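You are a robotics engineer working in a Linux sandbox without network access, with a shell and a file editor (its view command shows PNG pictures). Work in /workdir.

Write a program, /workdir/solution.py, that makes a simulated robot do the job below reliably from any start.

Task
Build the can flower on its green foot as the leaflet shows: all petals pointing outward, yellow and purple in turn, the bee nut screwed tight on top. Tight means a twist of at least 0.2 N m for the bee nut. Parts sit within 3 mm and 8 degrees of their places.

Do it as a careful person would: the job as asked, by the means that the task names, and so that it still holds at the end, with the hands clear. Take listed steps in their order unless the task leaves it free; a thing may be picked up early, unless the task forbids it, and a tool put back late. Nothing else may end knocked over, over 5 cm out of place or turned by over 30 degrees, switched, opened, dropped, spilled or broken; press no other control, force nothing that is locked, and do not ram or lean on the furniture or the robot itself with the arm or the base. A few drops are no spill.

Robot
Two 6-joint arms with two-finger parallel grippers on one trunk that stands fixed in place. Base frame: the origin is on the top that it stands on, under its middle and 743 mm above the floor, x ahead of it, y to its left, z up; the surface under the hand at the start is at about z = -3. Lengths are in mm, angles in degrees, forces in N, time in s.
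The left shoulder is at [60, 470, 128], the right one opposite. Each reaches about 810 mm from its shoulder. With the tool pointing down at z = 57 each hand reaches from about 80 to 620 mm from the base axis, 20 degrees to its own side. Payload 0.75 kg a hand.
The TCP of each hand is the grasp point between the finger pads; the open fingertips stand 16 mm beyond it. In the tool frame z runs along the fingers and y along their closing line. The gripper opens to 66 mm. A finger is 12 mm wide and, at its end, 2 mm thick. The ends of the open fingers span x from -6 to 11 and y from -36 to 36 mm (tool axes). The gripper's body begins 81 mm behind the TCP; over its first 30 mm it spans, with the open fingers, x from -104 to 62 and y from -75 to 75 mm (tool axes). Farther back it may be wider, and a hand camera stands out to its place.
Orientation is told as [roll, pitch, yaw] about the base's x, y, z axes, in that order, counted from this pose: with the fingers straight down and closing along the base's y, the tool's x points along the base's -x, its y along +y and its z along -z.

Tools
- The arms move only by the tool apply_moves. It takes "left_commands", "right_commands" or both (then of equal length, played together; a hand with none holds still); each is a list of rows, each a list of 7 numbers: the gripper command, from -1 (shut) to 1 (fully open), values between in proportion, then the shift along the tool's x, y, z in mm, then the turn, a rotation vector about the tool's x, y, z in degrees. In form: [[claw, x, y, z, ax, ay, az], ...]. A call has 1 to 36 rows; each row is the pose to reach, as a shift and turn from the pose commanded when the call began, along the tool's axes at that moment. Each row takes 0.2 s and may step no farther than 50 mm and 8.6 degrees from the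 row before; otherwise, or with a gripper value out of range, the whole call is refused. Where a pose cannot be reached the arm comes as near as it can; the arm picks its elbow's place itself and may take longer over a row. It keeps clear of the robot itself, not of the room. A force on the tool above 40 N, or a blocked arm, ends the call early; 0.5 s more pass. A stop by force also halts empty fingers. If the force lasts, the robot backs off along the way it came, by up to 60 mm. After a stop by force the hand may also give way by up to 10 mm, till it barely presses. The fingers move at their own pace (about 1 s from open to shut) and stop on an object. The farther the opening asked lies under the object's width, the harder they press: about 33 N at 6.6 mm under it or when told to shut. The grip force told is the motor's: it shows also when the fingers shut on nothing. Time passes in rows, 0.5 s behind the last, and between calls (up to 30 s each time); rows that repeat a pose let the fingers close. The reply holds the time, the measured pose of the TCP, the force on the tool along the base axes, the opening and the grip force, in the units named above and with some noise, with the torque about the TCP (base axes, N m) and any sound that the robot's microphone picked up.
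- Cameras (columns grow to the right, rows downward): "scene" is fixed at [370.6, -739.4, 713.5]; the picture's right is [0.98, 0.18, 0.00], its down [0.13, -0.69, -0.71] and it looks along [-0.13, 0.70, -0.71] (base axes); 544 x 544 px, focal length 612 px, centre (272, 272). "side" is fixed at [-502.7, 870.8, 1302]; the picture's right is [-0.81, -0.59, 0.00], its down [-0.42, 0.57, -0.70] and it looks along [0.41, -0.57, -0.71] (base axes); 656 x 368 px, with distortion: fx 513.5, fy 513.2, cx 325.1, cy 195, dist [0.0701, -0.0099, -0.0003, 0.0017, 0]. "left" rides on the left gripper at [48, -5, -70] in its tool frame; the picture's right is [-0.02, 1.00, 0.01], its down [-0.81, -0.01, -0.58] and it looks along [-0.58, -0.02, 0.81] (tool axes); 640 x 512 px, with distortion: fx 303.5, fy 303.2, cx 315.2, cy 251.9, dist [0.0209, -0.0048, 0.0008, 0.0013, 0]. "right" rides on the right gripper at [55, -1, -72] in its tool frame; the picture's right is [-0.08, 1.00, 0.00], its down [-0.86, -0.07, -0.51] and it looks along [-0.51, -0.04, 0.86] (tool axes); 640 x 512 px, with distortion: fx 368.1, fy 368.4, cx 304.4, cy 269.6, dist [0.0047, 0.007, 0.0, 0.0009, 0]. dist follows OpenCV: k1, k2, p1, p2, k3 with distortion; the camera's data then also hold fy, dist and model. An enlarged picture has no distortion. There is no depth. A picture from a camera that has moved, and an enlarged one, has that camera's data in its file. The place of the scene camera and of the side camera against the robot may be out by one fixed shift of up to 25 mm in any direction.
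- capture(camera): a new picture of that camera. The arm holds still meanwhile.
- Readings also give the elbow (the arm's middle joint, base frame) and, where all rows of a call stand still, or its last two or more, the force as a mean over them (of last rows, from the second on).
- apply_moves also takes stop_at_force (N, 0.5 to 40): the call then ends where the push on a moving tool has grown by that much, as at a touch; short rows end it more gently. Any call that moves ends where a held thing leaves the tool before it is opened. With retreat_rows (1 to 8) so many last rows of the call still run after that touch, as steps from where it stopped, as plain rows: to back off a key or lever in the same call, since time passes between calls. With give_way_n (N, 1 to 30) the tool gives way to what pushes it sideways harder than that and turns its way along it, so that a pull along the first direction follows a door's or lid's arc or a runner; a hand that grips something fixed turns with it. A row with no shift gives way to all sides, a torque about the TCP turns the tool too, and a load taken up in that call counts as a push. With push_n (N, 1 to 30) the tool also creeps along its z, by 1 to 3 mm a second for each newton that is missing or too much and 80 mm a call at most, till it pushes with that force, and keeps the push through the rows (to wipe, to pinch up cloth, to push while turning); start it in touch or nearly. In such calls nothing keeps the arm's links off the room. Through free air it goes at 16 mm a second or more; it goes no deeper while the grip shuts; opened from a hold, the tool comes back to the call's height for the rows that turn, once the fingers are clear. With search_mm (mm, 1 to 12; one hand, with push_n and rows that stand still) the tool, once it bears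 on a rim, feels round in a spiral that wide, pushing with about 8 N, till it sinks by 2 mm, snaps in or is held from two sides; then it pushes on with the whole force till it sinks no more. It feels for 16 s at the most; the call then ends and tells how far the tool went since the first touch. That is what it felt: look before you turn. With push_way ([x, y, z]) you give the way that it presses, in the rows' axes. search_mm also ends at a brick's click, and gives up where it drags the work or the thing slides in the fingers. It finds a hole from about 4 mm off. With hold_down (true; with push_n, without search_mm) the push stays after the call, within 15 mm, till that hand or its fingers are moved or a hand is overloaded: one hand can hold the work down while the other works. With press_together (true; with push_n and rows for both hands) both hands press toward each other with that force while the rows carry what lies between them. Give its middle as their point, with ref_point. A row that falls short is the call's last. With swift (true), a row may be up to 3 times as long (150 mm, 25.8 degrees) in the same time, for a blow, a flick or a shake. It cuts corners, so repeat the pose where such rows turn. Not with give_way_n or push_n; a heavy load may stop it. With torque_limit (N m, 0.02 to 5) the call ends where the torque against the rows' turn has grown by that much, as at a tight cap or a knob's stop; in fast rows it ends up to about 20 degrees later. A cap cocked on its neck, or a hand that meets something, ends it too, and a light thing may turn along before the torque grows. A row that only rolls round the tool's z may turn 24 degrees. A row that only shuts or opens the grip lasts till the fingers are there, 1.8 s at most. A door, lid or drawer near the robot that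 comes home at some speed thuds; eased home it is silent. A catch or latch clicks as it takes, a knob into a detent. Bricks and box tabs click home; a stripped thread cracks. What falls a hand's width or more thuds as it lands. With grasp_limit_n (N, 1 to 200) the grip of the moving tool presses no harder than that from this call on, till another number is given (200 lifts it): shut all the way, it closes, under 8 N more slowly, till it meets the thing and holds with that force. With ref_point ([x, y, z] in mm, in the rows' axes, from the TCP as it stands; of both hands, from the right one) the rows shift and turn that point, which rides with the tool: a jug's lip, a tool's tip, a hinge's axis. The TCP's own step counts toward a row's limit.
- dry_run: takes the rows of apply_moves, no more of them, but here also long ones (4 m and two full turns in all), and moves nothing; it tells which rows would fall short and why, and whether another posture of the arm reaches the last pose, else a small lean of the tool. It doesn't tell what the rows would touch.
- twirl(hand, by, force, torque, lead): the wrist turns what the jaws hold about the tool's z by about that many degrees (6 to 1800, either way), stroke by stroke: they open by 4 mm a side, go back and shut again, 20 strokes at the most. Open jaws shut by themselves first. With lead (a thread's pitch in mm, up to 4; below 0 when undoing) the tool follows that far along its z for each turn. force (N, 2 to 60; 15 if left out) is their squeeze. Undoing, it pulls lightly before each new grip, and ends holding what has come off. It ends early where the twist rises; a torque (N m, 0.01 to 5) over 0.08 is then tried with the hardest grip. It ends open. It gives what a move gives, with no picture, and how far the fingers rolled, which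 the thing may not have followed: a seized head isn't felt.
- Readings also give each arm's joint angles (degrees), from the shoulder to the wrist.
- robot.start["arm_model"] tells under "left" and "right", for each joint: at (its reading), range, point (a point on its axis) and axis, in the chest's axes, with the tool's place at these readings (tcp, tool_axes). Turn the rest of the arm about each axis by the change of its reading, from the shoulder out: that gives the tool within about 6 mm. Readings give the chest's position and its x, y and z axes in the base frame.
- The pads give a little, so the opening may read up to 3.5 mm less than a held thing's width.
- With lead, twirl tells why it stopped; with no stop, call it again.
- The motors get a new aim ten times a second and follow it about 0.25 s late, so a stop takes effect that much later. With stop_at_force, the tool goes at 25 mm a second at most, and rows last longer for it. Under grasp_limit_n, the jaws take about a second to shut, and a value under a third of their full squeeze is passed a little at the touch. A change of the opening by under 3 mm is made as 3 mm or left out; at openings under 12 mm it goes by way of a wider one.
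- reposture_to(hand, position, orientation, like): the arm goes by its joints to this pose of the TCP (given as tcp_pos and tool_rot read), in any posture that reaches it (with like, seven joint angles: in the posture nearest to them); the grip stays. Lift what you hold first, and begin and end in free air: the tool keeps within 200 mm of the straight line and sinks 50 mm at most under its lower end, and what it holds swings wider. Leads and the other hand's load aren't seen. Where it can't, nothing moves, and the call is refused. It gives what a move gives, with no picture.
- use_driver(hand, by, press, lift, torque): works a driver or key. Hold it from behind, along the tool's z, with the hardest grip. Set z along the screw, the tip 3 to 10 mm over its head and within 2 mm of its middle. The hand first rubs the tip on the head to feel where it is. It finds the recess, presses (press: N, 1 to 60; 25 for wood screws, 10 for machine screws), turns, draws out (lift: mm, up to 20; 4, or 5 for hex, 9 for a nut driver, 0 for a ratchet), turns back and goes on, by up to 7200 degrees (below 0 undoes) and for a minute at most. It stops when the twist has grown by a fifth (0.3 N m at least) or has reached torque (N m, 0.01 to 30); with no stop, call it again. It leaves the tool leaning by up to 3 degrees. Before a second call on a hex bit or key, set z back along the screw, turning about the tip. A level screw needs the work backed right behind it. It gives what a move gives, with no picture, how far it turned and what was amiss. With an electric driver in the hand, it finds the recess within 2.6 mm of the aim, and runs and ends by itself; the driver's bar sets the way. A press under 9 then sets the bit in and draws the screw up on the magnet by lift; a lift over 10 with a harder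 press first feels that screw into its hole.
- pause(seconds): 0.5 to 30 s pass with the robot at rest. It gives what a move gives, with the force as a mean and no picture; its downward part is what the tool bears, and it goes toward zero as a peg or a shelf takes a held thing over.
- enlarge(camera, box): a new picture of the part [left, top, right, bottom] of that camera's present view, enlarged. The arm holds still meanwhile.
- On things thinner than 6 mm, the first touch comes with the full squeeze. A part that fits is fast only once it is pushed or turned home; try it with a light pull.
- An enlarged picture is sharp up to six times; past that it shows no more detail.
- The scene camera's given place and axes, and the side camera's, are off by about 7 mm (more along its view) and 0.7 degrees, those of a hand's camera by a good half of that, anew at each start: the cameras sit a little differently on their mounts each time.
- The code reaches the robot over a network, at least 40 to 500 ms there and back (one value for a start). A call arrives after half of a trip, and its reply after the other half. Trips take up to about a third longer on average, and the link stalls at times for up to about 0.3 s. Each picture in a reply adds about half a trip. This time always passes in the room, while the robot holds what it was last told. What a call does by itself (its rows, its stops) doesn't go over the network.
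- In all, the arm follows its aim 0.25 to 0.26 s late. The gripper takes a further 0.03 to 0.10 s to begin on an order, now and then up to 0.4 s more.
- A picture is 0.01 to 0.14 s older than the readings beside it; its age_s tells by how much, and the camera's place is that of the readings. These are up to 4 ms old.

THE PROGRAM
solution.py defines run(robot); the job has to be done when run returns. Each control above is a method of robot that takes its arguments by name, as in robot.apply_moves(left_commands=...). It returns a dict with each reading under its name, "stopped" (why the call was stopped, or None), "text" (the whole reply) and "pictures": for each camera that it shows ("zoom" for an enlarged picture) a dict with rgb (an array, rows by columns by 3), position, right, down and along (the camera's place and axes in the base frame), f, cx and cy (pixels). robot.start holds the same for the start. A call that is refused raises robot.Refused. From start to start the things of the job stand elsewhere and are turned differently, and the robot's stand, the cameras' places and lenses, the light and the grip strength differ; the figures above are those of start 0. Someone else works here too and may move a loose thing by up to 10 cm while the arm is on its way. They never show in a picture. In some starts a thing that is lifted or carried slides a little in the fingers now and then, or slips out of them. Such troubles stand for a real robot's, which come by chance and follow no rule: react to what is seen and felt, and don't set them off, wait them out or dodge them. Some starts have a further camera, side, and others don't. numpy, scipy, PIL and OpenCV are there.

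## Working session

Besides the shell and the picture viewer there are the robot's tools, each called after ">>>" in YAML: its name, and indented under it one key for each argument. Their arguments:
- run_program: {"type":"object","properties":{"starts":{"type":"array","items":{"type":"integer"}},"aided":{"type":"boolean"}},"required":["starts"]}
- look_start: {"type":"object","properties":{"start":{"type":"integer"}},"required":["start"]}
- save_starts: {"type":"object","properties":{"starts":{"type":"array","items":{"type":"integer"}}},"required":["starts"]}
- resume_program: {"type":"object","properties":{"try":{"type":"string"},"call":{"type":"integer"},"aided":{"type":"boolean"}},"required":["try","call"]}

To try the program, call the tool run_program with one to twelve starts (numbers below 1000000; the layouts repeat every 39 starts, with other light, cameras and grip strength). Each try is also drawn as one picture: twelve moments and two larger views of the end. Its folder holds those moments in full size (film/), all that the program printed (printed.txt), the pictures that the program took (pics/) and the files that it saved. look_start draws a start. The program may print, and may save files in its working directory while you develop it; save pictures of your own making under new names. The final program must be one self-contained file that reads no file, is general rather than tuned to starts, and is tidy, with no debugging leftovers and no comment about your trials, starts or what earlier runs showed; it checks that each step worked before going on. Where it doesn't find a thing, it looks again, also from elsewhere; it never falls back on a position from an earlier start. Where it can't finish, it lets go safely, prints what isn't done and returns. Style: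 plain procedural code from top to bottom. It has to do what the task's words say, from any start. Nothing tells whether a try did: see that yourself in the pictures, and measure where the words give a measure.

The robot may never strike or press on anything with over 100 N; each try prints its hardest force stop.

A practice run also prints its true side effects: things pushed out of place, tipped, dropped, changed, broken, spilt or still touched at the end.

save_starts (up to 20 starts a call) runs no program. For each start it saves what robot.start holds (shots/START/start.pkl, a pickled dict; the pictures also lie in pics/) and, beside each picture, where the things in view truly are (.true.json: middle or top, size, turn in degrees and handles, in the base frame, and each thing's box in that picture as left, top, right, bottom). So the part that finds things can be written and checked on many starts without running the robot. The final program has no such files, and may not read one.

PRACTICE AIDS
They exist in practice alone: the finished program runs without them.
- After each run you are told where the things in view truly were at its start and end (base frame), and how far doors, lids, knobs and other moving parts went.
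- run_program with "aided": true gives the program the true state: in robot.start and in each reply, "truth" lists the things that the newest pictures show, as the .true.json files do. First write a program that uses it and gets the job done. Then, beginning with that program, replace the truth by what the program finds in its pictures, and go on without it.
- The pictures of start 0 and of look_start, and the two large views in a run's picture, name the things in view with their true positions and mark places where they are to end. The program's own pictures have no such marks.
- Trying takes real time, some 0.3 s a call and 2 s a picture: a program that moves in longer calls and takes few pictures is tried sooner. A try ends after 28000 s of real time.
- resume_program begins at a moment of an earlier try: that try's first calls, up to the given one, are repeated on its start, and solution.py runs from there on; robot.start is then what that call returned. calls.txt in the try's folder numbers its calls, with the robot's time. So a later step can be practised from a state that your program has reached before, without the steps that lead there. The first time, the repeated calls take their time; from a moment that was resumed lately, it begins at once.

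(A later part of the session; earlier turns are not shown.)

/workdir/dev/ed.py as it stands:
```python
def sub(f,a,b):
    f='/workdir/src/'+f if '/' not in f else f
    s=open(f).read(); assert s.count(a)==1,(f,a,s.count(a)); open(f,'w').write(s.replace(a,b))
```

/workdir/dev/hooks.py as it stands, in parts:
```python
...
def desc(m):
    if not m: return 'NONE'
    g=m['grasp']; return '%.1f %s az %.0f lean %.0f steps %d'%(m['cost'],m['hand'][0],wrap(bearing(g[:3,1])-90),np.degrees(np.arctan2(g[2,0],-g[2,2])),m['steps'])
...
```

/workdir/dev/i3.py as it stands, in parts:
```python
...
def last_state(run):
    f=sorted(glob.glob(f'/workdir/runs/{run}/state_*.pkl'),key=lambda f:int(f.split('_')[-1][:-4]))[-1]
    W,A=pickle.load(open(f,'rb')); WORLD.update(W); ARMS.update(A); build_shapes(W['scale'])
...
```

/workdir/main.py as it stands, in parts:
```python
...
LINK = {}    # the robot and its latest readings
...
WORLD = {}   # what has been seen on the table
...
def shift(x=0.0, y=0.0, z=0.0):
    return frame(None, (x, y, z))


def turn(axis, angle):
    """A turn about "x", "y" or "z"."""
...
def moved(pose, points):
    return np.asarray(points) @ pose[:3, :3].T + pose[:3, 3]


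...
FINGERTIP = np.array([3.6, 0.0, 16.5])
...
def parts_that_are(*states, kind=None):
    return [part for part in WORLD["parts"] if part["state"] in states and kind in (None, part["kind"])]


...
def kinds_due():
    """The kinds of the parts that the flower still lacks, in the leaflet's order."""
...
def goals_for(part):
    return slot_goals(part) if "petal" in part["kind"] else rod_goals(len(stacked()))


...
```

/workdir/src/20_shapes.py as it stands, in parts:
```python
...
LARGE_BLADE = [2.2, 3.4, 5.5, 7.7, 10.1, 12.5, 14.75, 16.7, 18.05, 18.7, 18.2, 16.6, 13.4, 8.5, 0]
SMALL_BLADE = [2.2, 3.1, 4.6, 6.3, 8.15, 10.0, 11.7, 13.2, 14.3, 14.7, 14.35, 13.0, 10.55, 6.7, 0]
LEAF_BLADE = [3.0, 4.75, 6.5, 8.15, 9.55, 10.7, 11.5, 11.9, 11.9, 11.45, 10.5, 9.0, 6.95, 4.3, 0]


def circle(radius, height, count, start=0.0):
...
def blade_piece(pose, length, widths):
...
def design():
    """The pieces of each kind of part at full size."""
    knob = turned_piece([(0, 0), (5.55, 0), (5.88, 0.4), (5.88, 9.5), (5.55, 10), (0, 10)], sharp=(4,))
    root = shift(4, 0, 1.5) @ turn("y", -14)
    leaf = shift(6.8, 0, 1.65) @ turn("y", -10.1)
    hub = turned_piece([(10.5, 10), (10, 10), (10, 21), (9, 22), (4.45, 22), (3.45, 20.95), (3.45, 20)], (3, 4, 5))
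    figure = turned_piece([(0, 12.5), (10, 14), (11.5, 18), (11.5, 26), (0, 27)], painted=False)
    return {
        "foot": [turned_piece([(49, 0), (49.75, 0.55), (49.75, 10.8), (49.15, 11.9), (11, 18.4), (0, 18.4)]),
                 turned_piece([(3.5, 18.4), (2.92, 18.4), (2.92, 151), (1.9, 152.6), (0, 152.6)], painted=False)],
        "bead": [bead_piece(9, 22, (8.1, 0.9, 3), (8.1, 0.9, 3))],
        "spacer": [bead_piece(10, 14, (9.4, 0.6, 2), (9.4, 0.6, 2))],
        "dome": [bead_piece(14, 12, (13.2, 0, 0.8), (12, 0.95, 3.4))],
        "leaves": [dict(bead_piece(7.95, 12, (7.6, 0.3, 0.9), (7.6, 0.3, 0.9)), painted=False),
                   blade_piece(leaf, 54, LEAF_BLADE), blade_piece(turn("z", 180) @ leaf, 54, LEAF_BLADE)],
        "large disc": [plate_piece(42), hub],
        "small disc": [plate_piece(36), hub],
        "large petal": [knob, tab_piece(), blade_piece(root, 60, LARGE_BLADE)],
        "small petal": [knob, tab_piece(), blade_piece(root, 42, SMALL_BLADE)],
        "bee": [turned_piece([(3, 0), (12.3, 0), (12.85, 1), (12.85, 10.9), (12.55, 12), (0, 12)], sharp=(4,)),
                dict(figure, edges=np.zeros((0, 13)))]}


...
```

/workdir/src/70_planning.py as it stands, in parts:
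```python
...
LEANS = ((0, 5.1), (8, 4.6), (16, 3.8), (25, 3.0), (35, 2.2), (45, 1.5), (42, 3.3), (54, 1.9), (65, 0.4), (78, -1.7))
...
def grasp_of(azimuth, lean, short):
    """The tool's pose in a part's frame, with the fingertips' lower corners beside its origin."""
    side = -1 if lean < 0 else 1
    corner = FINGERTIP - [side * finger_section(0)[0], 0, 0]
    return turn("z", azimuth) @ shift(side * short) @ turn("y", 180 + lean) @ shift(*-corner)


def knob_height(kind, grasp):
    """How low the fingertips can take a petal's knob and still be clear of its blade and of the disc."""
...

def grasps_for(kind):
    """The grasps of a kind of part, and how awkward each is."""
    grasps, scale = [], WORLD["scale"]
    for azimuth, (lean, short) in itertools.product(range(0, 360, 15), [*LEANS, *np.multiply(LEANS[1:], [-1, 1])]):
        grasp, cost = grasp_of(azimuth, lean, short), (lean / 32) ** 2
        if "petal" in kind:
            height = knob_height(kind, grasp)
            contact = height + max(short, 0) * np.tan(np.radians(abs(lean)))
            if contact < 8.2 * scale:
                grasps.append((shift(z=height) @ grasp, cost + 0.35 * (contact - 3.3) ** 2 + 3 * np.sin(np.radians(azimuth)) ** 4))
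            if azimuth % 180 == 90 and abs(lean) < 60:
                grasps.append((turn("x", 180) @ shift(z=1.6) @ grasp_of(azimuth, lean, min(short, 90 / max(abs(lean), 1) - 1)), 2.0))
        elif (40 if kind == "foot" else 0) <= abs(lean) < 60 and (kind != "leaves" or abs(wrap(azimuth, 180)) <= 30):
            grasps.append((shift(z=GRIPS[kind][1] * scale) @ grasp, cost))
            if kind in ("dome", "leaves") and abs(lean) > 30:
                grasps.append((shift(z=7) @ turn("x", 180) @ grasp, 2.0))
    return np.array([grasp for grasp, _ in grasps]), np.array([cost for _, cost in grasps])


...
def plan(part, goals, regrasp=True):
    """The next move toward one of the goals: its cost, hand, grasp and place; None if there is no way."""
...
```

```bash
cd /workdir && cat src/85_nut.py src/90_job.py dev/full.py dev/hooks.py dev/i1.py dev/i3.py dev/sb.sh dev/lg.sh dev/v.py dev/ed.py dev/use.sh
```

```text
# ---------------------------------------------------------------- the bee nut

NUT_HEIGHT, NUT_GAP, BEE_WIDTH, PITCH = 12.0, 36.0, 20.5, 1.0
PRESS = 22.0
# Twists in N m as the wrist reads them. That counts its friction too, so it has to show twice what is asked.
SEATED, TIGHT = 0.12, 0.42


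def upright_grasp(height):
    return shift(z=height * WORLD["scale"]) @ grasp_of(0, *LEANS[0])


def stroke_for(hand, grasp, top):
    """The longest run of yaws, clockwise, through which the hand can turn the nut on a rod with this top."""
    yaws, tree, free = np.arange(0, -720, -10), obstacles(), True
    for rise in (14, -9):
        tools = np.array([shift(*top + UP * rise) @ turn("z", yaw) @ grasp for yaw in yaws])
        joints = joints_for(hand, tools)
        middles, radii = arm_balls(hand, tools, NUT_GAP)
        free &= (joint_room(joints) > 3) & (ball_room(middles, radii, tree, 12.0)[:, radii > 15].min(1) > 4)
    free[1:] &= np.abs(np.diff(joints, axis=0)).max(1) < 30
    return max((run[1:] for run in np.split(yaws, np.flatnonzero(~free))), key=len)


def nut_can_be_turned(top):
    return any(len(stroke_for(hand, upright_grasp(30), top)) > 18 for hand in HANDS)


def foot_move():
    """A short, free slide of the foot to where the nut can be turned, if there is one."""
    others = cKDTree(np.vstack([WORLD["fixed"], *map(part_cloud, parts_that_are("loose"))])[:, :2], balanced_tree=False)
    pose, toward = foot()["pose"], bearing(ARMS[nearer_hand()]["shoulder"] - rod_top())
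    least = min(others.query(pose[:2, 3])[0] - 2, 62)
    for distance, aside in itertools.product(range(20, 141, 15), (0, -25, 25, -50, 50)):
        way = circle(distance, 0, 1, toward + aside)[0]
        if others.query(between(pose[:3, 3], pose[:3, 3] + way, 5)[:, :2])[0].min() > least \
                and nut_can_be_turned(rod_top() + way - 10 * unit(way)):
            return plan(dict(foot()), [dict(pose=shift(*way) @ pose, rises=(0.0,), cost=0.0)], regrasp=False)
    return None


def slide_foot(hand, grasp, place):
    """Draws the foot, which is too heavy to lift, over the table by its rod."""
    ARMS[hand]["gap"] = LOOKING_GAP
    look_at_flower(hand, foot()["pose"] @ grasp, foot())
    take_hold(hand, foot(), grasp)
    goal = shift(*(place["pose"] - foot()["pose"])[:2, 3]) @ tool_pose(hand)
    try:
        glide(hand, goal, step=3, free=False)
        glide(hand, shift(*-np.clip(miss_of(hand, goal, FINGERTIP)[:2], -25, 25)) @ goal, step=3, free=False)
    finally:
        let_go(hand, foot(), "built")
    foot()["pose"] = levelled("foot", foot()["pose"])
    look_at_flower(hand, foot()["pose"] @ grasp, foot())


def screw(hand, start, angles, force, point=FINGERTIP):
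    """Turns a tool pose clockwise by these angles about a point of the tool, which bears down with a force in N.

    Tells the twist that this takes at the end.
    """
    axis = shift(*moved(start, point))
    path = joints_for(hand, [axis @ shift(z=-PITCH * angle / 360) @ turn("z", -angle) @ inv(axis) @ start for angle in angles])
    heights = np.array([moved(pose_at(hand, path[0] + step), point)[2] for step in np.eye(7, 6)])
    bearing_down = np.degrees(heights[6] - heights[:6]) / 1000 / STIFFNESS
    follow(hand, path + np.outer(force, bearing_down), rest=0, free=False, swift=True)
    return LINK["last"][hand + "_ft_torque"][2]


def start_nut(hand, bee):
    """Sets the nut on the rod and turns it till it has caught, which a light pull tells."""
    yaws = stroke_for(hand, bee["grasp"], rod_top())
    if len(yaws) < 10:
        raise Setback("there is no room to turn the nut")
    look_at_flower(hand, shift(*rod_top()) @ turn("z", yaws[0]) @ bee["grasp"], anchor())
    approach(hand, bee, shift(*rod_top()) @ turn("z", yaws[0]))
    mouth, point = hover(hand, bee, shift(*rod_top()) @ turn("z", yaws[0]), np.zeros(3))
    for depth in (1.5, 3.5):
        dip(hand, shift(z=-depth) @ mouth, point, free=False)
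    start, angles = tool_pose(hand), yaws[0] - yaws
    screw(hand, start, angles, 2.0, point)
    if dip(hand, shift(z=4) @ tool_pose(hand), point, free=False) > -2.6 or miss_of(hand, mouth, point)[2] > 2:
        screw(hand, start, angles[::-2], 0.0, point)
        glide(hand, shift(z=14) @ tool_pose(hand), step=5)
        raise Setback("the nut has not caught")
    bee.update(state="built", level=len(stacked()), pose=aligned(tool_pose(hand) @ inv(bee.pop("grasp")), UP))
    bee["rise"], ARMS[hand]["load"] = (bee["pose"] - foot()["pose"])[2, 3] - seat_height(bee["level"]), None
    set_gap(hand, NUT_GAP)
    glide(hand, shift(z=30) @ tool_pose(hand), rest=0)


def look_at_nut(hand, bee):
    """Measures where the nut is on the rod, and so where the flower stands."""
    seen = look_at(hand, bee, 6.0) and bee["pose"][2, 2] > 0.999
    if seen:
        bee["rise"] = (bee["pose"] - foot()["pose"])[2, 3] - seat_height(bee["level"])
        follow_anchor(bee)
    return seen


def grip_nut(hand, bee, yaw, grasp):
    """Shuts the fingers, which stand open round the nut, on it."""
    goal = shift(*bee["pose"][:3, 3]) @ turn("z", yaw) @ grasp
    glide(hand, goal, step=4)
    settle(hand, goal, FINGERTIP, 0.7)
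    if abs(miss_of(hand, goal, FINGERTIP)[2]) > 1.5:
        dip(hand, goal, FINGERTIP)
    set_gap(hand, 0)


def run_nut_down(hand, bee, yaws, grasp):
    """Turns the nut by its rim, stroke by stroke, till it meets the domed bead."""
    for _ in range(3600 // (yaws[0] - yaws[-1])):
        grip_nut(hand, bee, yaws[0], grasp)
        start, angles = tool_pose(hand), yaws[0] - yaws[1::2]
        for piece in np.array_split(angles, 1 if bee["rise"] > 3 else len(angles) // 3):
            seated = screw(hand, start, piece, 0.5) > SEATED
            if seated:
                break
        set_gap(hand, NUT_GAP)
        screw(hand, start, np.linspace(piece[-1], 0, piece[-1] // 20 + 2), 0.0)
        if not look_at_nut(hand, bee):
            raise Setback("the nut is not seen")
        if seated and bee["rise"] < 3.5:
            return


def tighten(hand, bee, yaws):
    """Twists the nut home by its bee. The fingertips bear on its top, which keeps the foot from turning along."""
    grasp = upright_grasp(NUT_HEIGHT + 3)
    for yaw in yaws[:-9:6]:
        grip_nut(hand, bee, yaw, grasp)
        if finger_gap(hand) < BEE_WIDTH * WORLD["scale"]:
            dip(hand, shift(z=-4) @ tool_pose(hand), FINGERTIP, free=False)
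            start, press = tool_pose(hand), PRESS % 4
            while press < PRESS and LINK["last"][hand + "_ft_force"][2] < PRESS + 4:
                press += 4
                screw(hand, start, np.zeros(2), [press - 2, press])
            for angle in range(6, 91, 6):
                bee["twist"] = max(bee["twist"], screw(hand, start, [angle - 3, angle], press))
                if bee["twist"] >= TIGHT or finger_gap(hand) > BEE_WIDTH * WORLD["scale"] + 1:
                    break
            return
        set_gap(hand, NUT_GAP)


def screw_nut(bee):
    """Screws the nut, which has caught, down and tight."""
    grasp = upright_grasp(GRIPS["bee"][1])
    hand = max(HANDS, key=lambda hand: len(stroke_for(hand, grasp, rod_top())) - norm(tool_pose(hand)[:3, 3] - rod_top()) / 80)
    yaws = stroke_for(hand, grasp, rod_top())
    if len(yaws) < 10:
        raise Setback("there is no room to turn the nut")
    ARMS[hand]["gap"] = NUT_GAP
    travel(hand, joints_for(hand, shift(*bee["pose"][:3, 3] + 30 * UP) @ turn("z", yaws[0]) @ grasp))
    if not look_at_nut(hand, bee):
        look_at_flower(hand, tool_pose(hand), anchor())
        if not go_and_look(hand, tool_pose(hand), bee) or bee["pose"][2, 2] < 0.999:
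            lose(bee)
        raise Setback("the nut is not seen well")
    settle(hand, shift(*bee["pose"][:3, 3] + 30 * UP) @ turn("z", yaws[0]) @ grasp, FINGERTIP, 1.5)
    try:
        run_nut_down(hand, bee, yaws, grasp)
        tighten(hand, bee, yaws)
    finally:
        set_gap(hand, NUT_GAP)
        glide(hand, shift(z=35) @ tool_pose(hand), step=7, rest=0)




# ---------------------------------------------------------------- the job

ORDER = ["foot"] + STACK[:4] + 6 * ["large petal"] + STACK[4:6] + 6 * ["small petal"] + STACK[6:]
PATIENCE = 40


def kinds_due():
    """The kinds of the parts that the flower still lacks, in the leaflet's order."""
    due = list(ORDER)
    for part in parts_that_are("built"):
        if part["kind"] in due:
            due.remove(part["kind"])
    return due


def goals_for(part):
    return slot_goals(part) if "petal" in part["kind"] else rod_goals(len(stacked()))


def in_the_way(part):
    """Whether the flower will spread over this part, or hem it in, before its turn comes."""
    kind, pose = part["kind"], part["pose"]
    if kind == kinds_due()[0] or part["removals"] > 1 or norm((pose - foot()["pose"])[:2, 3]) > 220:
        return False
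    level = max(level + ("petal" in kind) for level, ring in enumerate(STACK) if kind in (ring, PETAL_OF.get(ring)))
    flower = flower_to_come(level)
    if cKDTree(np.vstack(flower)[:, :2], balanced_tree=False).query(part_cloud(part)[::5, :2])[0].min() < 8:
        return True
    grasps, own = grasps_for(kind)
    return start_costs(part, grasps, own, flower).min() > start_costs(part, grasps, own).min() + 2.5


def free_of_flower(part):
    return obstacles(part, [circle(radius, 0, 90) + foot()["pose"][:3, 3] - 30 * UP for radius in (50, 80, 110)])


def next_move():
    """The part to deal with now, and its next move. Parts in the way go first, then those that lie awkwardly."""
    kind = kinds_due()[0]
    if not parts_that_are("held") and kind in ("leaves", "large disc"):
        for part in filter(in_the_way, parts_that_are("loose")):
            move = plan(part, table_places(part, free_of_flower(part)), regrasp=False)
            if move:
                return part, move
    if not parts_that_are("held") and len(stacked()) < 3 and not nut_can_be_turned(rod_top()):
        move = foot_move()
        if move:
            return foot(), move
    if not parts_that_are("held") and "petal" in kind:
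        share_out_slots(parts_that_are("loose", kind=kind))
    parts = parts_that_are("held") or sorted(parts_that_are("loose", kind=kind), key=lambda part: (
        len(part["failed"]) // 3, part["pose"][2, 2] > 0.6, norm((part["pose"] - foot()["pose"])[:2, 3]) / 200 - part["effort"]))
    for part in parts:
        move = plan(part, goals_for(part))
        if move:
            return part, move
        part["setbacks"] += 3
    raise Setback(f"there is no way to get a {kind} to its place")


def carry_out(part, move):
    """Makes one move with a part. If that fails, moves like it become dearer."""
    hand, place = move["hand"], move["place"]
    part["failed"].append((hand, (part if part["state"] == "loose" else place)["pose"] @ move["grasp"]))
    part["setbacks"] = part["setbacks"] + 1 if part["state"] == "held" else 0
    if part["state"] == "loose":
        pick(hand, part, move["grasp"])
    elif part["kind"] == "foot":
        slide_foot(hand, move["grasp"], place)
    elif "slot" in place:
        plant(hand, part, place)
    elif "level" in place and part["kind"] == "bee":
        start_nut(hand, part)
    elif "level" in place:
        thread(hand, part, place)
    else:
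        put_down(hand, part, place)
    part["failed"].pop()


def note_slip(hand):
    """Books that a part has left the fingers. Right over its place, it may have dropped into it."""
    part, tool = ARMS[hand]["load"], tool_pose(hand)
    ARMS[hand]["load"], pose = None, tool @ inv(part.pop("grasp"))
    part.update(state="lost", pose=pose)
    set_gap(hand, grip_width(part["kind"]) + PLAY)
    glide(hand, tool @ shift(z=-25), step=7, rest=0, free=False)
    for place in goals_for(part) if part["kind"] == kinds_due()[0] else ():
        if norm((place["pose"] - pose)[:2, 3]) < 6 and angle_between(place["pose"][:3, 0], pose[:3, 0]) < 7.5:
            part.update(state="built", pose=place["pose"], slot=place.get("slot"), level=place.get("level"))
            return confirm(hand, part, tool)
    raise Setback(f"the {part['kind']} has slipped out of the fingers")


def give_up_search(kind):
    """A part that was let go in its place, and is found nowhere else, is taken to be hidden there."""
    for part in parts_that_are("lost", kind=kind):
        if "seat" in part:
            print(f"A {kind} could not be checked.")
            part.update(state="built", pose=part.pop("seat"), checked=len(ORDER) + 1)
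            return
    raise Setback(f"no {kind} is found")


def unchecked_petals():
    """The petals of the highest disc that have not been seen in place since the last part was added."""
    count = len(parts_that_are("built"))
    return [petal for petal in parts_that_are("built", kind=PETAL_OF.get(anchor()["kind"], "none")) if petal["checked"] < count]


def take_step():
    """Does the next thing that is to be done."""
    kind = (kinds_due() + [None])[0]
    for hand in HANDS:
        part = ARMS[hand]["load"]
        if part and finger_gap(hand) < max(3.0, grip_width(part["kind"]) - 7):
            return note_slip(hand)
        if part and (part["kind"] != kind or part["setbacks"] > 3):
            part["removals"] += 1
            return set_aside(hand, free_of_flower(part))
    if not kind and stacked()[-1]["twist"] < TIGHT:
        return screw_nut(stacked()[-1])
    if kind in ("spacer", "small disc", "dome", None) and unchecked_petals():
        return inspect(unchecked_petals())
    if not parts_that_are("held") and not search(kind) and not parts_that_are("loose", kind=kind):
        return give_up_search(kind)
    if kind == "foot":
        part = parts_that_are("loose", kind=kind)[0]
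        return part.update(state="built", pose=levelled(kind, part["pose"]))
    return carry_out(*next_move())


def work_left():
    """What is still to be done, in words."""
    if kinds_due():
        return kinds_due() + ["tightening the nut"]
    return ["tightening the nut"] * (stacked()[-1]["twist"] < TIGHT) or ["the last check"] * bool(unchecked_petals())


def build_flower():
    least, idle = len(work_left()), 0
    while work_left() and idle < PATIENCE:
        attempt(take_step)
        least, idle = min(least, len(work_left())), idle + 1 if len(work_left()) >= least else 0


def clear_hands():
    """Lays down what is still held, and parks the hands."""
    for hand in HANDS:
        if ARMS[hand]["load"]:
            attempt(set_aside, hand, free_of_flower(ARMS[hand]["load"]))
    for hand in HANDS:
        attempt(travel, hand, PARKED)


def run(robot):
    begin(robot)
    survey()
    build_flower()
    clear_hands()
    if work_left():
        print(f"Not done: {', '.join(work_left())}.")
    else:
        print(f"The flower is built; the wrist read {stacked()[-1]['twist']} N m at the nut.")
PATIENCE=16
_bf0=build_flower
def build_flower():
    dbg(WORLD['calibration'],wanted(),[ARMS[h]['finger_score'] for h in HANDS],round(time.time()-T0),round(time.process_time())); _bf0()
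def run(robot):
    try: _run(robot)
    except Exception as e: print(repr(e)[:100]); DBG.write(traceback.format_exc())
    finally: finish()

# ======== development hooks
import pickle, time, os, sys
np.set_printoptions(precision=2, suppress=True, linewidth=200)
LOG = []; COUNT = dict(calls=0, pics=0); T0 = time.time(); DBG = open('dbg.txt', 'w', buffering=1)
def dbg(*a): print('[%d %.0fs p%d]' % (COUNT['calls'], LINK['last']['t'], COUNT['pics'] - 1), *a, file=DBG)
_call = call
def _strip(r):
    d = {a: b for a, b in r.items() if a != 'pictures'}
    if r.get('pictures'): d['pictures'] = {c: {a: b for a, b in p.items() if a != 'rgb'} for c, p in r['pictures'].items()}
    return d
def call(name, **k):
    if not LOG: LOG.append(('start', None, _strip(LINK['robot'].start), {}))
    COUNT['calls'] += 1; r = _call(name, **k); d = _strip(r)
    if r.get('pictures'):
        COUNT['pics'] += 1; d['npic'] = COUNT['pics']; d['q'] = {h: read_joints(h) for h in HANDS}
    if 'truth' in r: LINK['truth'] = r['truth']
    if r.get('stopped'): dbg('STOPPED', name, r['stopped'])
    for line in r.get('text', '').split('\n'):
        if 'sound' in line or 'heard' in line: dbg('SOUND', line)
    LOG.append((name, k, d, {h: ARMS[h]['command'] for h in HANDS}))
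    return r
def note(*a): NOTES.append((COUNT['pics'] - 1, pickle.dumps(a)))
NOTES = []
def save_log(): pickle.dump(LOG, open('log.pkl', 'wb')); pickle.dump(NOTES, open('notes.pkl', 'wb'))
def snap(light=False):
    W = dict(WORLD)
    if light: W.update(fixed=None, parts=[dict(p, sightings=[{'hand': s['hand']} for s in p['sightings']]) for p in W['parts']], sightings=[{k: s[k] for k in ('hand', 'joints')} for s in W['sightings']], clutter=None)
    return W, ARMS
def checkpoint(): pickle.dump(snap(), open('state_%d.pkl' % COUNT['calls'], 'wb'))
_parts_in = parts_in
def parts_in(picture, outline, thorough=False):
    t = time.process_time(); r = _parts_in(picture, outline, thorough); note('parts_in', outline, thorough, r, snap(True))
    if WORLD['surveyed'] and r: dbg('    parts_in', outline.mean(0).round(), round(spread(outline)), [(s['kind'], s['colour'], '%.2f' % s['score']) for s in r], round(time.process_time() - t, 1))
    return r
def desc(m):
    if not m: return 'NONE'
    g=m['grasp']; return '%.1f %s az %.0f lean %.0f steps %d'%(m['cost'],m['hand'][0],wrap(bearing(g[:3,1])-90),np.degrees(np.arctan2(g[2,0],-g[2,2])),m['steps'])
def _wrap(name, after):
    f = globals()[name]
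    def g(*a, **k):
        ctx = after(*a, **k); next(ctx)
        try: r = f(*a, **k)
        except Setback as e:
            try: ctx.send(e)
            except StopIteration: pass
            raise
        try: ctx.send(r)
        except StopIteration: pass
        return r
    globals()[name] = g
FITS = []
def _bf(*a, **k):
    r = yield
    FITS.append(r)
_wrap('best_fit', _bf)
def _fits(): return [('%.2f/%.2f' % (s['score'], s['shown']) if s else None) for s in FITS]
def _idx(part): return [p is part for p in WORLD['parts']].index(True)
def _la(hand, part, *a, **k):
    FITS.clear(); b = part['pose']; before = pickle.dumps(snap(True)); r = yield
    dbg('  look_at', part['kind'], r, _fits(), (part['pose'] - b)[:3, 3].round(1), six_of(inv(b) @ part['pose'])[3:].round(1)); note('look_at', hand, _idx(part), list(FITS), pickle.loads(before))
_wrap('look_at', _la)
def _lh(hand, *a, **k):
    FITS.clear(); part = ARMS[hand]['load']; b = inv(part['grasp']); before = pickle.dumps(snap(True)); r = yield
    n = inv(part['grasp']); dbg('  in_hand', r, _fits(), 'gap', finger_gap(hand), (n - b)[:3, 3].round(1), rot_vector(n[:3, :3] @ b[:3, :3].T).round(1)); note('in_hand', hand, _idx(part), list(FITS), pickle.loads(before))
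_wrap('look_in_hand', _lh)
def _co(part, move):
    if part['state'] == 'loose': checkpoint(); save_log()
    dbg('MOVE', part['kind'], part['colour'], part['state'], part['pose'][:3, 3].round(), 'tilt %.0f' % angle_between(part['pose'][:3, 2], UP), desc(move), move['place'].get('slot', '')); r = yield
    pass
_wrap('carry_out', _co)
def _di(hand, goal, point, free=True):
    m = miss_of(hand, goal, point); r = yield
    dbg('    dip', '' if free else 'push', round(m[2], 1), miss_of(hand, goal, point).round(1))
_wrap('dip', _di)
def _se(hand, goal, point, across, *a, **k):
    c = COUNT['calls']; m = miss_of(hand, goal, point); r = yield
    dbg('    settle', r or across, COUNT['calls'] - c, m.round(1), miss_of(hand, goal, point).round(1) if COUNT['calls'] > c else '')
_wrap('settle', _se)
def _gl(hand, goal, step=12.0, rest=1, free=True, **k):
    r = yield
    if not free and rest: dbg('    push', miss_of(hand, goal, FINGERTIP).round(1), LINK['last'][hand + '_ft_force'])
_wrap('glide', _gl)
def restore(robot, f):
    W, A = pickle.load(open('/workdir/runs/' + f, 'rb')); LINK.update(robot=robot, last=robot.start); WORLD.update(W); ARMS.update(A); build_shapes(W['scale'])
def _ts():
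    r = yield
    if isinstance(r, Setback): dbg('STEP-SETBACK', r)
_wrap('take_step', _ts)
for _n in ('search', 'set_aside', 'note_slip', 'find_flower'):
    def _w(*a, _n=_n, **k):
        c = COUNT['calls']; r = yield
        if COUNT['calls'] > c: dbg(_n.upper(), a[0], r, 'calls', COUNT['calls'] - c)
    _wrap(_n, _w)
_search0 = search
def search(kind):
    if COUNT['pics'] > 520: raise RuntimeError('too many pictures')
    return _search0(kind)
def _ro(hand, start, angles, force, *a, **k):
    r = yield
    b = [p for p in WORLD['parts'] if p['kind'] == 'bee'][0]
    dbg('    screw', round(angles[-1]), 'T', r, miss_of(hand, start, FINGERTIP).round(1), 'Fz', LINK['last'][hand + '_ft_force'][2], 'gap', finger_gap(hand), 'rise %.1f' % b.get('rise', 0))
_wrap('screw', _ro)
def _ti(*a):
    checkpoint(); r = yield
_wrap('tighten', _ti)
import traceback
def attempt(step, *a):
    try: step(*a)
    except Setback as e:
        if step is not take_step: dbg('SETBACK', step.__name__, e)
    except (ValueError, IndexError, cv2.error): dbg('ERROR', traceback.format_exc())
for _n in ('inspect', 'confirm', 'screw_nut', 'give_up_search', 'look_on_flower'):
    def _w(*a, _n=_n, **k):
        c = COUNT['calls']
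        if _n in ('inspect', 'screw_nut'): checkpoint(); dbg(_n.upper())
        r = yield
        if r: dbg(_n.upper(), r if not isinstance(r, list) else [(s['score'], s['pose'][:3, 3]) for s in r])
    _wrap(_n, _w)
_run = run
def finish():
    checkpoint(); save_log(); dbg('END', kinds_due()[:1], len(kinds_due()), [p['twist'] for p in WORLD['parts'] if p['kind'] == 'bee']); print(COUNT, round(time.time() - T0), round(time.process_time()))
_take_step = take_step
def take_step():
    if time.time() - T0 > 4500: raise RuntimeError('too long')
    return _take_step()
def _lp(hand, disc):
    b = disc['pose']; r = yield
    dbg('  past', (disc['pose'] - b)[:3, 3].round(1))
_wrap('look_past_fingers', _lp)
from f2 import *
run=sys.argv[1]; L,P=load(run); N=dict(notes(run))
W,A=pickle.load(open(sorted(glob.glob(f'/workdir/runs/{run}/state_*.pkl'))[0],'rb')); WORLD.update(W)
def at_pic(i):
    setstate(N[i][-1])
    for n,k,d,c in L:
        if 'left_tcp_pos' in d: LINK['last']=d
        if d.get('npic')==i+1: break
    return N[i]
def desc(m):
    if not m: return 'NONE'
    g=m['grasp']; return '%.1f %s az %.0f lean %.0f steps %d'%(m['cost'],m['hand'][0],wrap(bearing(g[:3,1])-90),np.degrees(np.arctan2(g[2,0],-g[2,2])),m['steps'])
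if __name__=='__main__':
  for i in map(int,sys.argv[2:]):
    a=at_pic(i); part=WORLD['parts'][a[2]]; hand=a[1]; ARMS[hand]['load']=part
    print(moved(part['grasp'],FINGERTIP), part['grasp'][:3,2], part['pose'][:3,3], foot()['pose'][:3,3])
    tree=obstacles(part); g=part['grasp'][None]
    for pl in goals_for(part):
        print(pl['slot'],reach_costs(pl,g).ravel(),[ (joints_for(hand,t[0]).round(), ease(hand,t,grip_width(part['kind'])+PLAY,tree).round(2)) for t in tool_ways(pl,g)])
    t=time.time(); print(desc(plan(part,goals_for(part))),time.time()-t, np.array(free_spots(part,tree)))
from i1 import *
def last_state(run):
    f=sorted(glob.glob(f'/workdir/runs/{run}/state_*.pkl'),key=lambda f:int(f.split('_')[-1][:-4]))[-1]
    W,A=pickle.load(open(f,'rb')); WORLD.update(W); ARMS.update(A); build_shapes(W['scale'])
def drawmap(f):
    im=np.full((800,1300,3),255,np.uint8)
    def px(P): return np.c_[700-P[:,1],720-P[:,0]].astype(int)
    F=WORLD['fixed']; F=F[np.argsort(F[:,2])]
    for u,z in zip(px(F),F[:,2]): cv2.circle(im,tuple(u),2,(int(max(0,200-3*z)),)*2+(int(min(255,max(z,200-3*z))),),-1)
    for p in parts_that_are('loose','built'):
        for u in px(part_cloud(p)): cv2.circle(im,tuple(u),1,(200,100,0),-1)
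    cv2.imwrite(f,im)
if __name__=='__main__':
    last_state(run); kind=kinds_due()[0]; G,own=grasps_for(kind); drawmap('/tmp/map%s.png'%run.split('start')[1])
    for p in parts_that_are('loose',kind=kind):
        pl=dict(pose=p['pose'],rises=(max(.3-lowest_point(p),0),16.),cost=0.); c=reach_costs(pl,G)
        print(p['pose'][:3,3],p['pose'][:3,2],lowest_point(p),np.isfinite(c).sum(1),start_costs(p,G,own).min())
        tree=obstacles(p); R=[]
        for h,i in zip(*np.where(np.isfinite(c))):
            t=tool_ways(pl,G[i:i+1])[0]; m,r=arm_balls(HANDS[h],t,grip_width(kind)+PLAY); e=ball_room(m,r,tree,12.)[0]/np.minimum(1.2+.35*r,6)
            R.append((e.min(),desc(dict(cost=own[i],hand=HANDS[h],grasp=G[i],steps=0)),m[0,e.argmin()].round(),r[e.argmin()].round(1)))
        for r in sorted(R,key=lambda r:-r[0])[:3]: print('   ',round(r[0],2),*r[1:])
#!/bin/bash
# setbacks of a run
for d in /workdir/runs/$1_start*; do echo "== ${d##*start}: $(grep -E "SETBACK|ERROR|Error|SOUND|SEARCH|SET_ASIDE|FIND_FL|END|GIVE" $d/dbg.txt | sed -E 's/ [0-9]+s p/p/; s/STEP-SETBACK //; s/the //g; s/large petal/LP/g; s/small petal/SP/g; s/ None calls [0-9]+//; s/ out of fingers//; s/ to its place//; s/there is //' | cut -c1-70 | head -${2:-26} | tr '\n' ' ')"; done
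#!/bin/bash
# usage: lg.sh run from to [grep -v pattern]
awk -v a=$2 -v b=$3 '{n=substr($1,2)+0; if(n>=a&&n<=b)print}' /workdir/runs/$1/dbg.txt | grep -Ev "${4:-XXXX}" | sed -E 's/ [0-9]+s p/ p/; s/-?0\. /0 /g; s/-?0\.\]/0]/g; s/ +/ /g; s/\[ /[/g; s/ \]/]/g; s/large petal/LP/g; s/small petal/SP/g; s/'"'"'//g; s/True/T/' | cut -c1-150
from f2 import *
import subprocess
ims=[]
for arg in sys.argv[1:]:
    if 'start' in arg:
        run=arg; L,P=load(run); N=dict(notes(run)); continue
    i=int(arg); p=pic(P[i]); a=N.get(i)
    if a: setstate(a[-1]); im=overlay(p,sorted([s for s in a[3] if s],key=lambda s:s['score'])[-1:] if a[0]!='parts_in' else a[3])
    else: im=bgr(p)
    f=f'/tmp/{run.split("start")[1]}_{i}.png'; cv2.imwrite(f,im); ims.append(f)
n=len(ims); c=min(n,3 if n<7 else 4)
subprocess.run(['python3','/workdir/dev/mont.py','/workdir/view/a.png',str(c),str(min(640,1400//c))]+ims)
def sub(f,a,b):
    f='/workdir/src/'+f if '/' not in f else f
    s=open(f).read(); assert s.count(a)==1,(f,a,s.count(a)); open(f,'w').write(s.replace(a,b))
#!/bin/bash
cd /workdir && dev/build.sh && cat main.py dev/hooks.py dev/$1.py > solution.py && python3 -m py_compile solution.py
```

```bash
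cd /workdir && cp -r src old/src_v4 && cat dev/f2.py && cat > /tmp/p1.py <<'EOF'
import sys; sys.path.insert(0,'/workdir/dev')
from ed import sub
sub('20_shapes.py','''LEAF_BLADE = [3.0, 4.75, 6.5, 8.15, 9.55, 10.7, 11.5, 11.9, 11.9, 11.45, 10.5, 9.0, 6.95, 4.3, 0]
''','''LEAF_BLADE = [3.0, 4.75, 6.5, 8.15, 9.55, 10.7, 11.5, 11.9, 11.9, 11.45, 10.5, 9.0, 6.95, 4.3, 0]
BLADE_ROOT, BLADE_LENGTH = shift(4, 0, 1.5) @ turn("y", -14), {"large petal": 60, "small petal": 42}
''')
sub('20_shapes.py','''    root = shift(4, 0, 1.5) @ turn("y", -14)
''','')
sub('20_shapes.py','blade_piece(root, 60, LARGE_BLADE)','blade_piece(BLADE_ROOT, BLADE_LENGTH["large petal"], LARGE_BLADE)')
sub('20_shapes.py','blade_piece(root, 42, SMALL_BLADE)','blade_piece(BLADE_ROOT, BLADE_LENGTH["small petal"], SMALL_BLADE)')
sub('70_planning.py','''def grasps_for(kind):
    """The grasps of a kind of part, and how awkward each is."""
    grasps, scale = [], WORLD["scale"]
    for azimuth, (lean, short) in itertools.product(range(0, 360, 15), [*LEANS, *np.multiply(LEANS[1:], [-1, 1])]):
        grasp, cost = grasp_of(azimuth, lean, short), (lean / 32) ** 2
        if "petal" in kind:
            height = knob_height(kind, grasp)
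            contact = height + max(short, 0) * np.tan(np.radians(abs(lean)))
            if contact < 8.2 * scale:
                grasps.append((shift(z=height) @ grasp, cost + 0.35 * (contact - 3.3) ** 2 + 3 * np.sin(np.radians(azimuth)) ** 4))
            if azimuth % 180 == 90 and abs(lean) < 60:
                grasps.append((turn("x", 180) @ shift(z=1.6) @ grasp_of(azimuth, lean, min(short, 90 / max(abs(lean), 1) - 1)), 2.0))
        elif''','''def petal_grasps(kind, azimuth, lean, short):
    """Grasps of a petal, with their costs: by its knob, by its tab, and at the worst by the faces of its blade."""
    grasp, grasps = grasp_of(azimuth, lean, short), []
    height = knob_height(kind, grasp)
    contact = height + max(short, 0) * np.tan(np.radians(abs(lean)))
    if contact < 8.2 * WORLD["scale"]:
        cost = (lean / 32) ** 2 + 0.35 * (contact - 3.3) ** 2 + 3 * np.sin(np.radians(azimuth)) ** 4
        grasps.append((shift(z=height) @ grasp, cost))
    if azimuth % 180 == 90 and abs(lean) < 60:
        by_tab = grasp_of(azimuth, lean, min(short, 90 / max(abs(lean), 1) - 1))
        grasps.append((turn("x", 180) @ shift(z=1.6) @ by_tab, 2.0))
    if azimuth % 180 == 0 and abs(lean) < 40:
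        widest = BLADE_ROOT @ shift(0.6 * BLADE_LENGTH[kind])
        grasps += [(widest @ turn("x", edge) @ grasp, 5 + (lean / 32) ** 2) for edge in (-90, 90)]
    return grasps


def by_blade(grasp):
    return norm(moved(grasp, FINGERTIP)[:2]) > 20


def grasps_for(kind):
    """The grasps of a kind of part, and how awkward each is."""
    grasps, scale = [], WORLD["scale"]
    for azimuth, (lean, short) in itertools.product(range(0, 360, 15), [*LEANS, *np.multiply(LEANS[1:], [-1, 1])]):
        grasp, cost = grasp_of(azimuth, lean, short), (lean / 32) ** 2
        if "petal" in kind:
            grasps += petal_grasps(kind, azimuth, lean, short)
        elif''')
EOF
python3 /tmp/p1.py && dev/build.sh && cat > dev/i4.py <<'EOF'
from i3 import *
last_state(run); kind=kinds_due()[0]
for n,k,d,c in L:
    if 'left_tcp_pos' in d: LINK['last']=d
for p in parts_that_are('loose',kind=kind):
    t=time.time(); m=plan(p,goals_for(p)); print(p['pose'][:3,3].round(),p['pose'][:3,2].round(2),desc(m), m and by_blade(m['grasp']), m and m['place']['pose'][:3,2:4].T.round(2), time.time()-t)
EOF
cd dev && export OMP_NUM_THREADS=1 && python3 i4.py 037_start2 && python3 i4.py 037_start7
```

```text
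from off import *
def notes(run):
    for i,b in pickle.load(open(f'/workdir/runs/{run}/notes.pkl','rb')): yield i,pickle.loads(b)
def setstate(s):
    W,A=s; f=WORLD.get('fixed'); WORLD.update(W); WORLD['fixed']=f; [ARMS[h].update(A[h]) for h in HANDS]
    if abs(SHAPES['foot']['height']/152.6-W['scale'])>1e-6: build_shapes(W['scale'])
if __name__=='__main__':
    # usage: run picnumbers...
    run=sys.argv[1]; L,P=load(run); want=[int(a) for a in sys.argv[2:]]; ims=[]; N={}
    for i,a in notes(run): N[i]=a
    for i in want:
        p=pic(P[i]); a=N.get(i)
        if a: setstate(a[-1]); im=overlay(p,[s for s in a[3] if s][-1:] if a[0]!='parts_in' else a[3])
        else: im=bgr(p)
        cv2.putText(im,str(i),(5,35),0,1.2,(0,0,255),2); cv2.imwrite(f'/tmp/f2_{len(ims)}.png',im); ims.append(f'/tmp/f2_{len(ims)}.png')
    import subprocess; n=len(ims); c=min(n,3 if n<10 else 4)
    subprocess.run(['python3','/workdir/dev/mont.py','/workdir/view/a.png',str(c),str(min(640,1500//c))]+ims)
[ 400. -103.    5.] [ 0.98  0.22 -0.01] 33.8 r az -90 lean -90 steps 3 True [[ -0.87  -0.5    0.  ]
 [219.86 -16.45   4.24]] 6.843062400817871
[525. 271.   0.] [-0.3  -0.95  0.01] 31.3 l az -90 lean -82 steps 2 True [[ -0.87  -0.5    0.  ]
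 [181.64 -83.58   2.04]] 2.4530138969421387
[472. -55.   4.] [-0.78 -0.62 -0.01] 28.6 r az 90 lean -98 steps 2 True [[ -0.87   0.5    0.  ]
 [181.64 123.58   2.04]] 2.821338653564453
```

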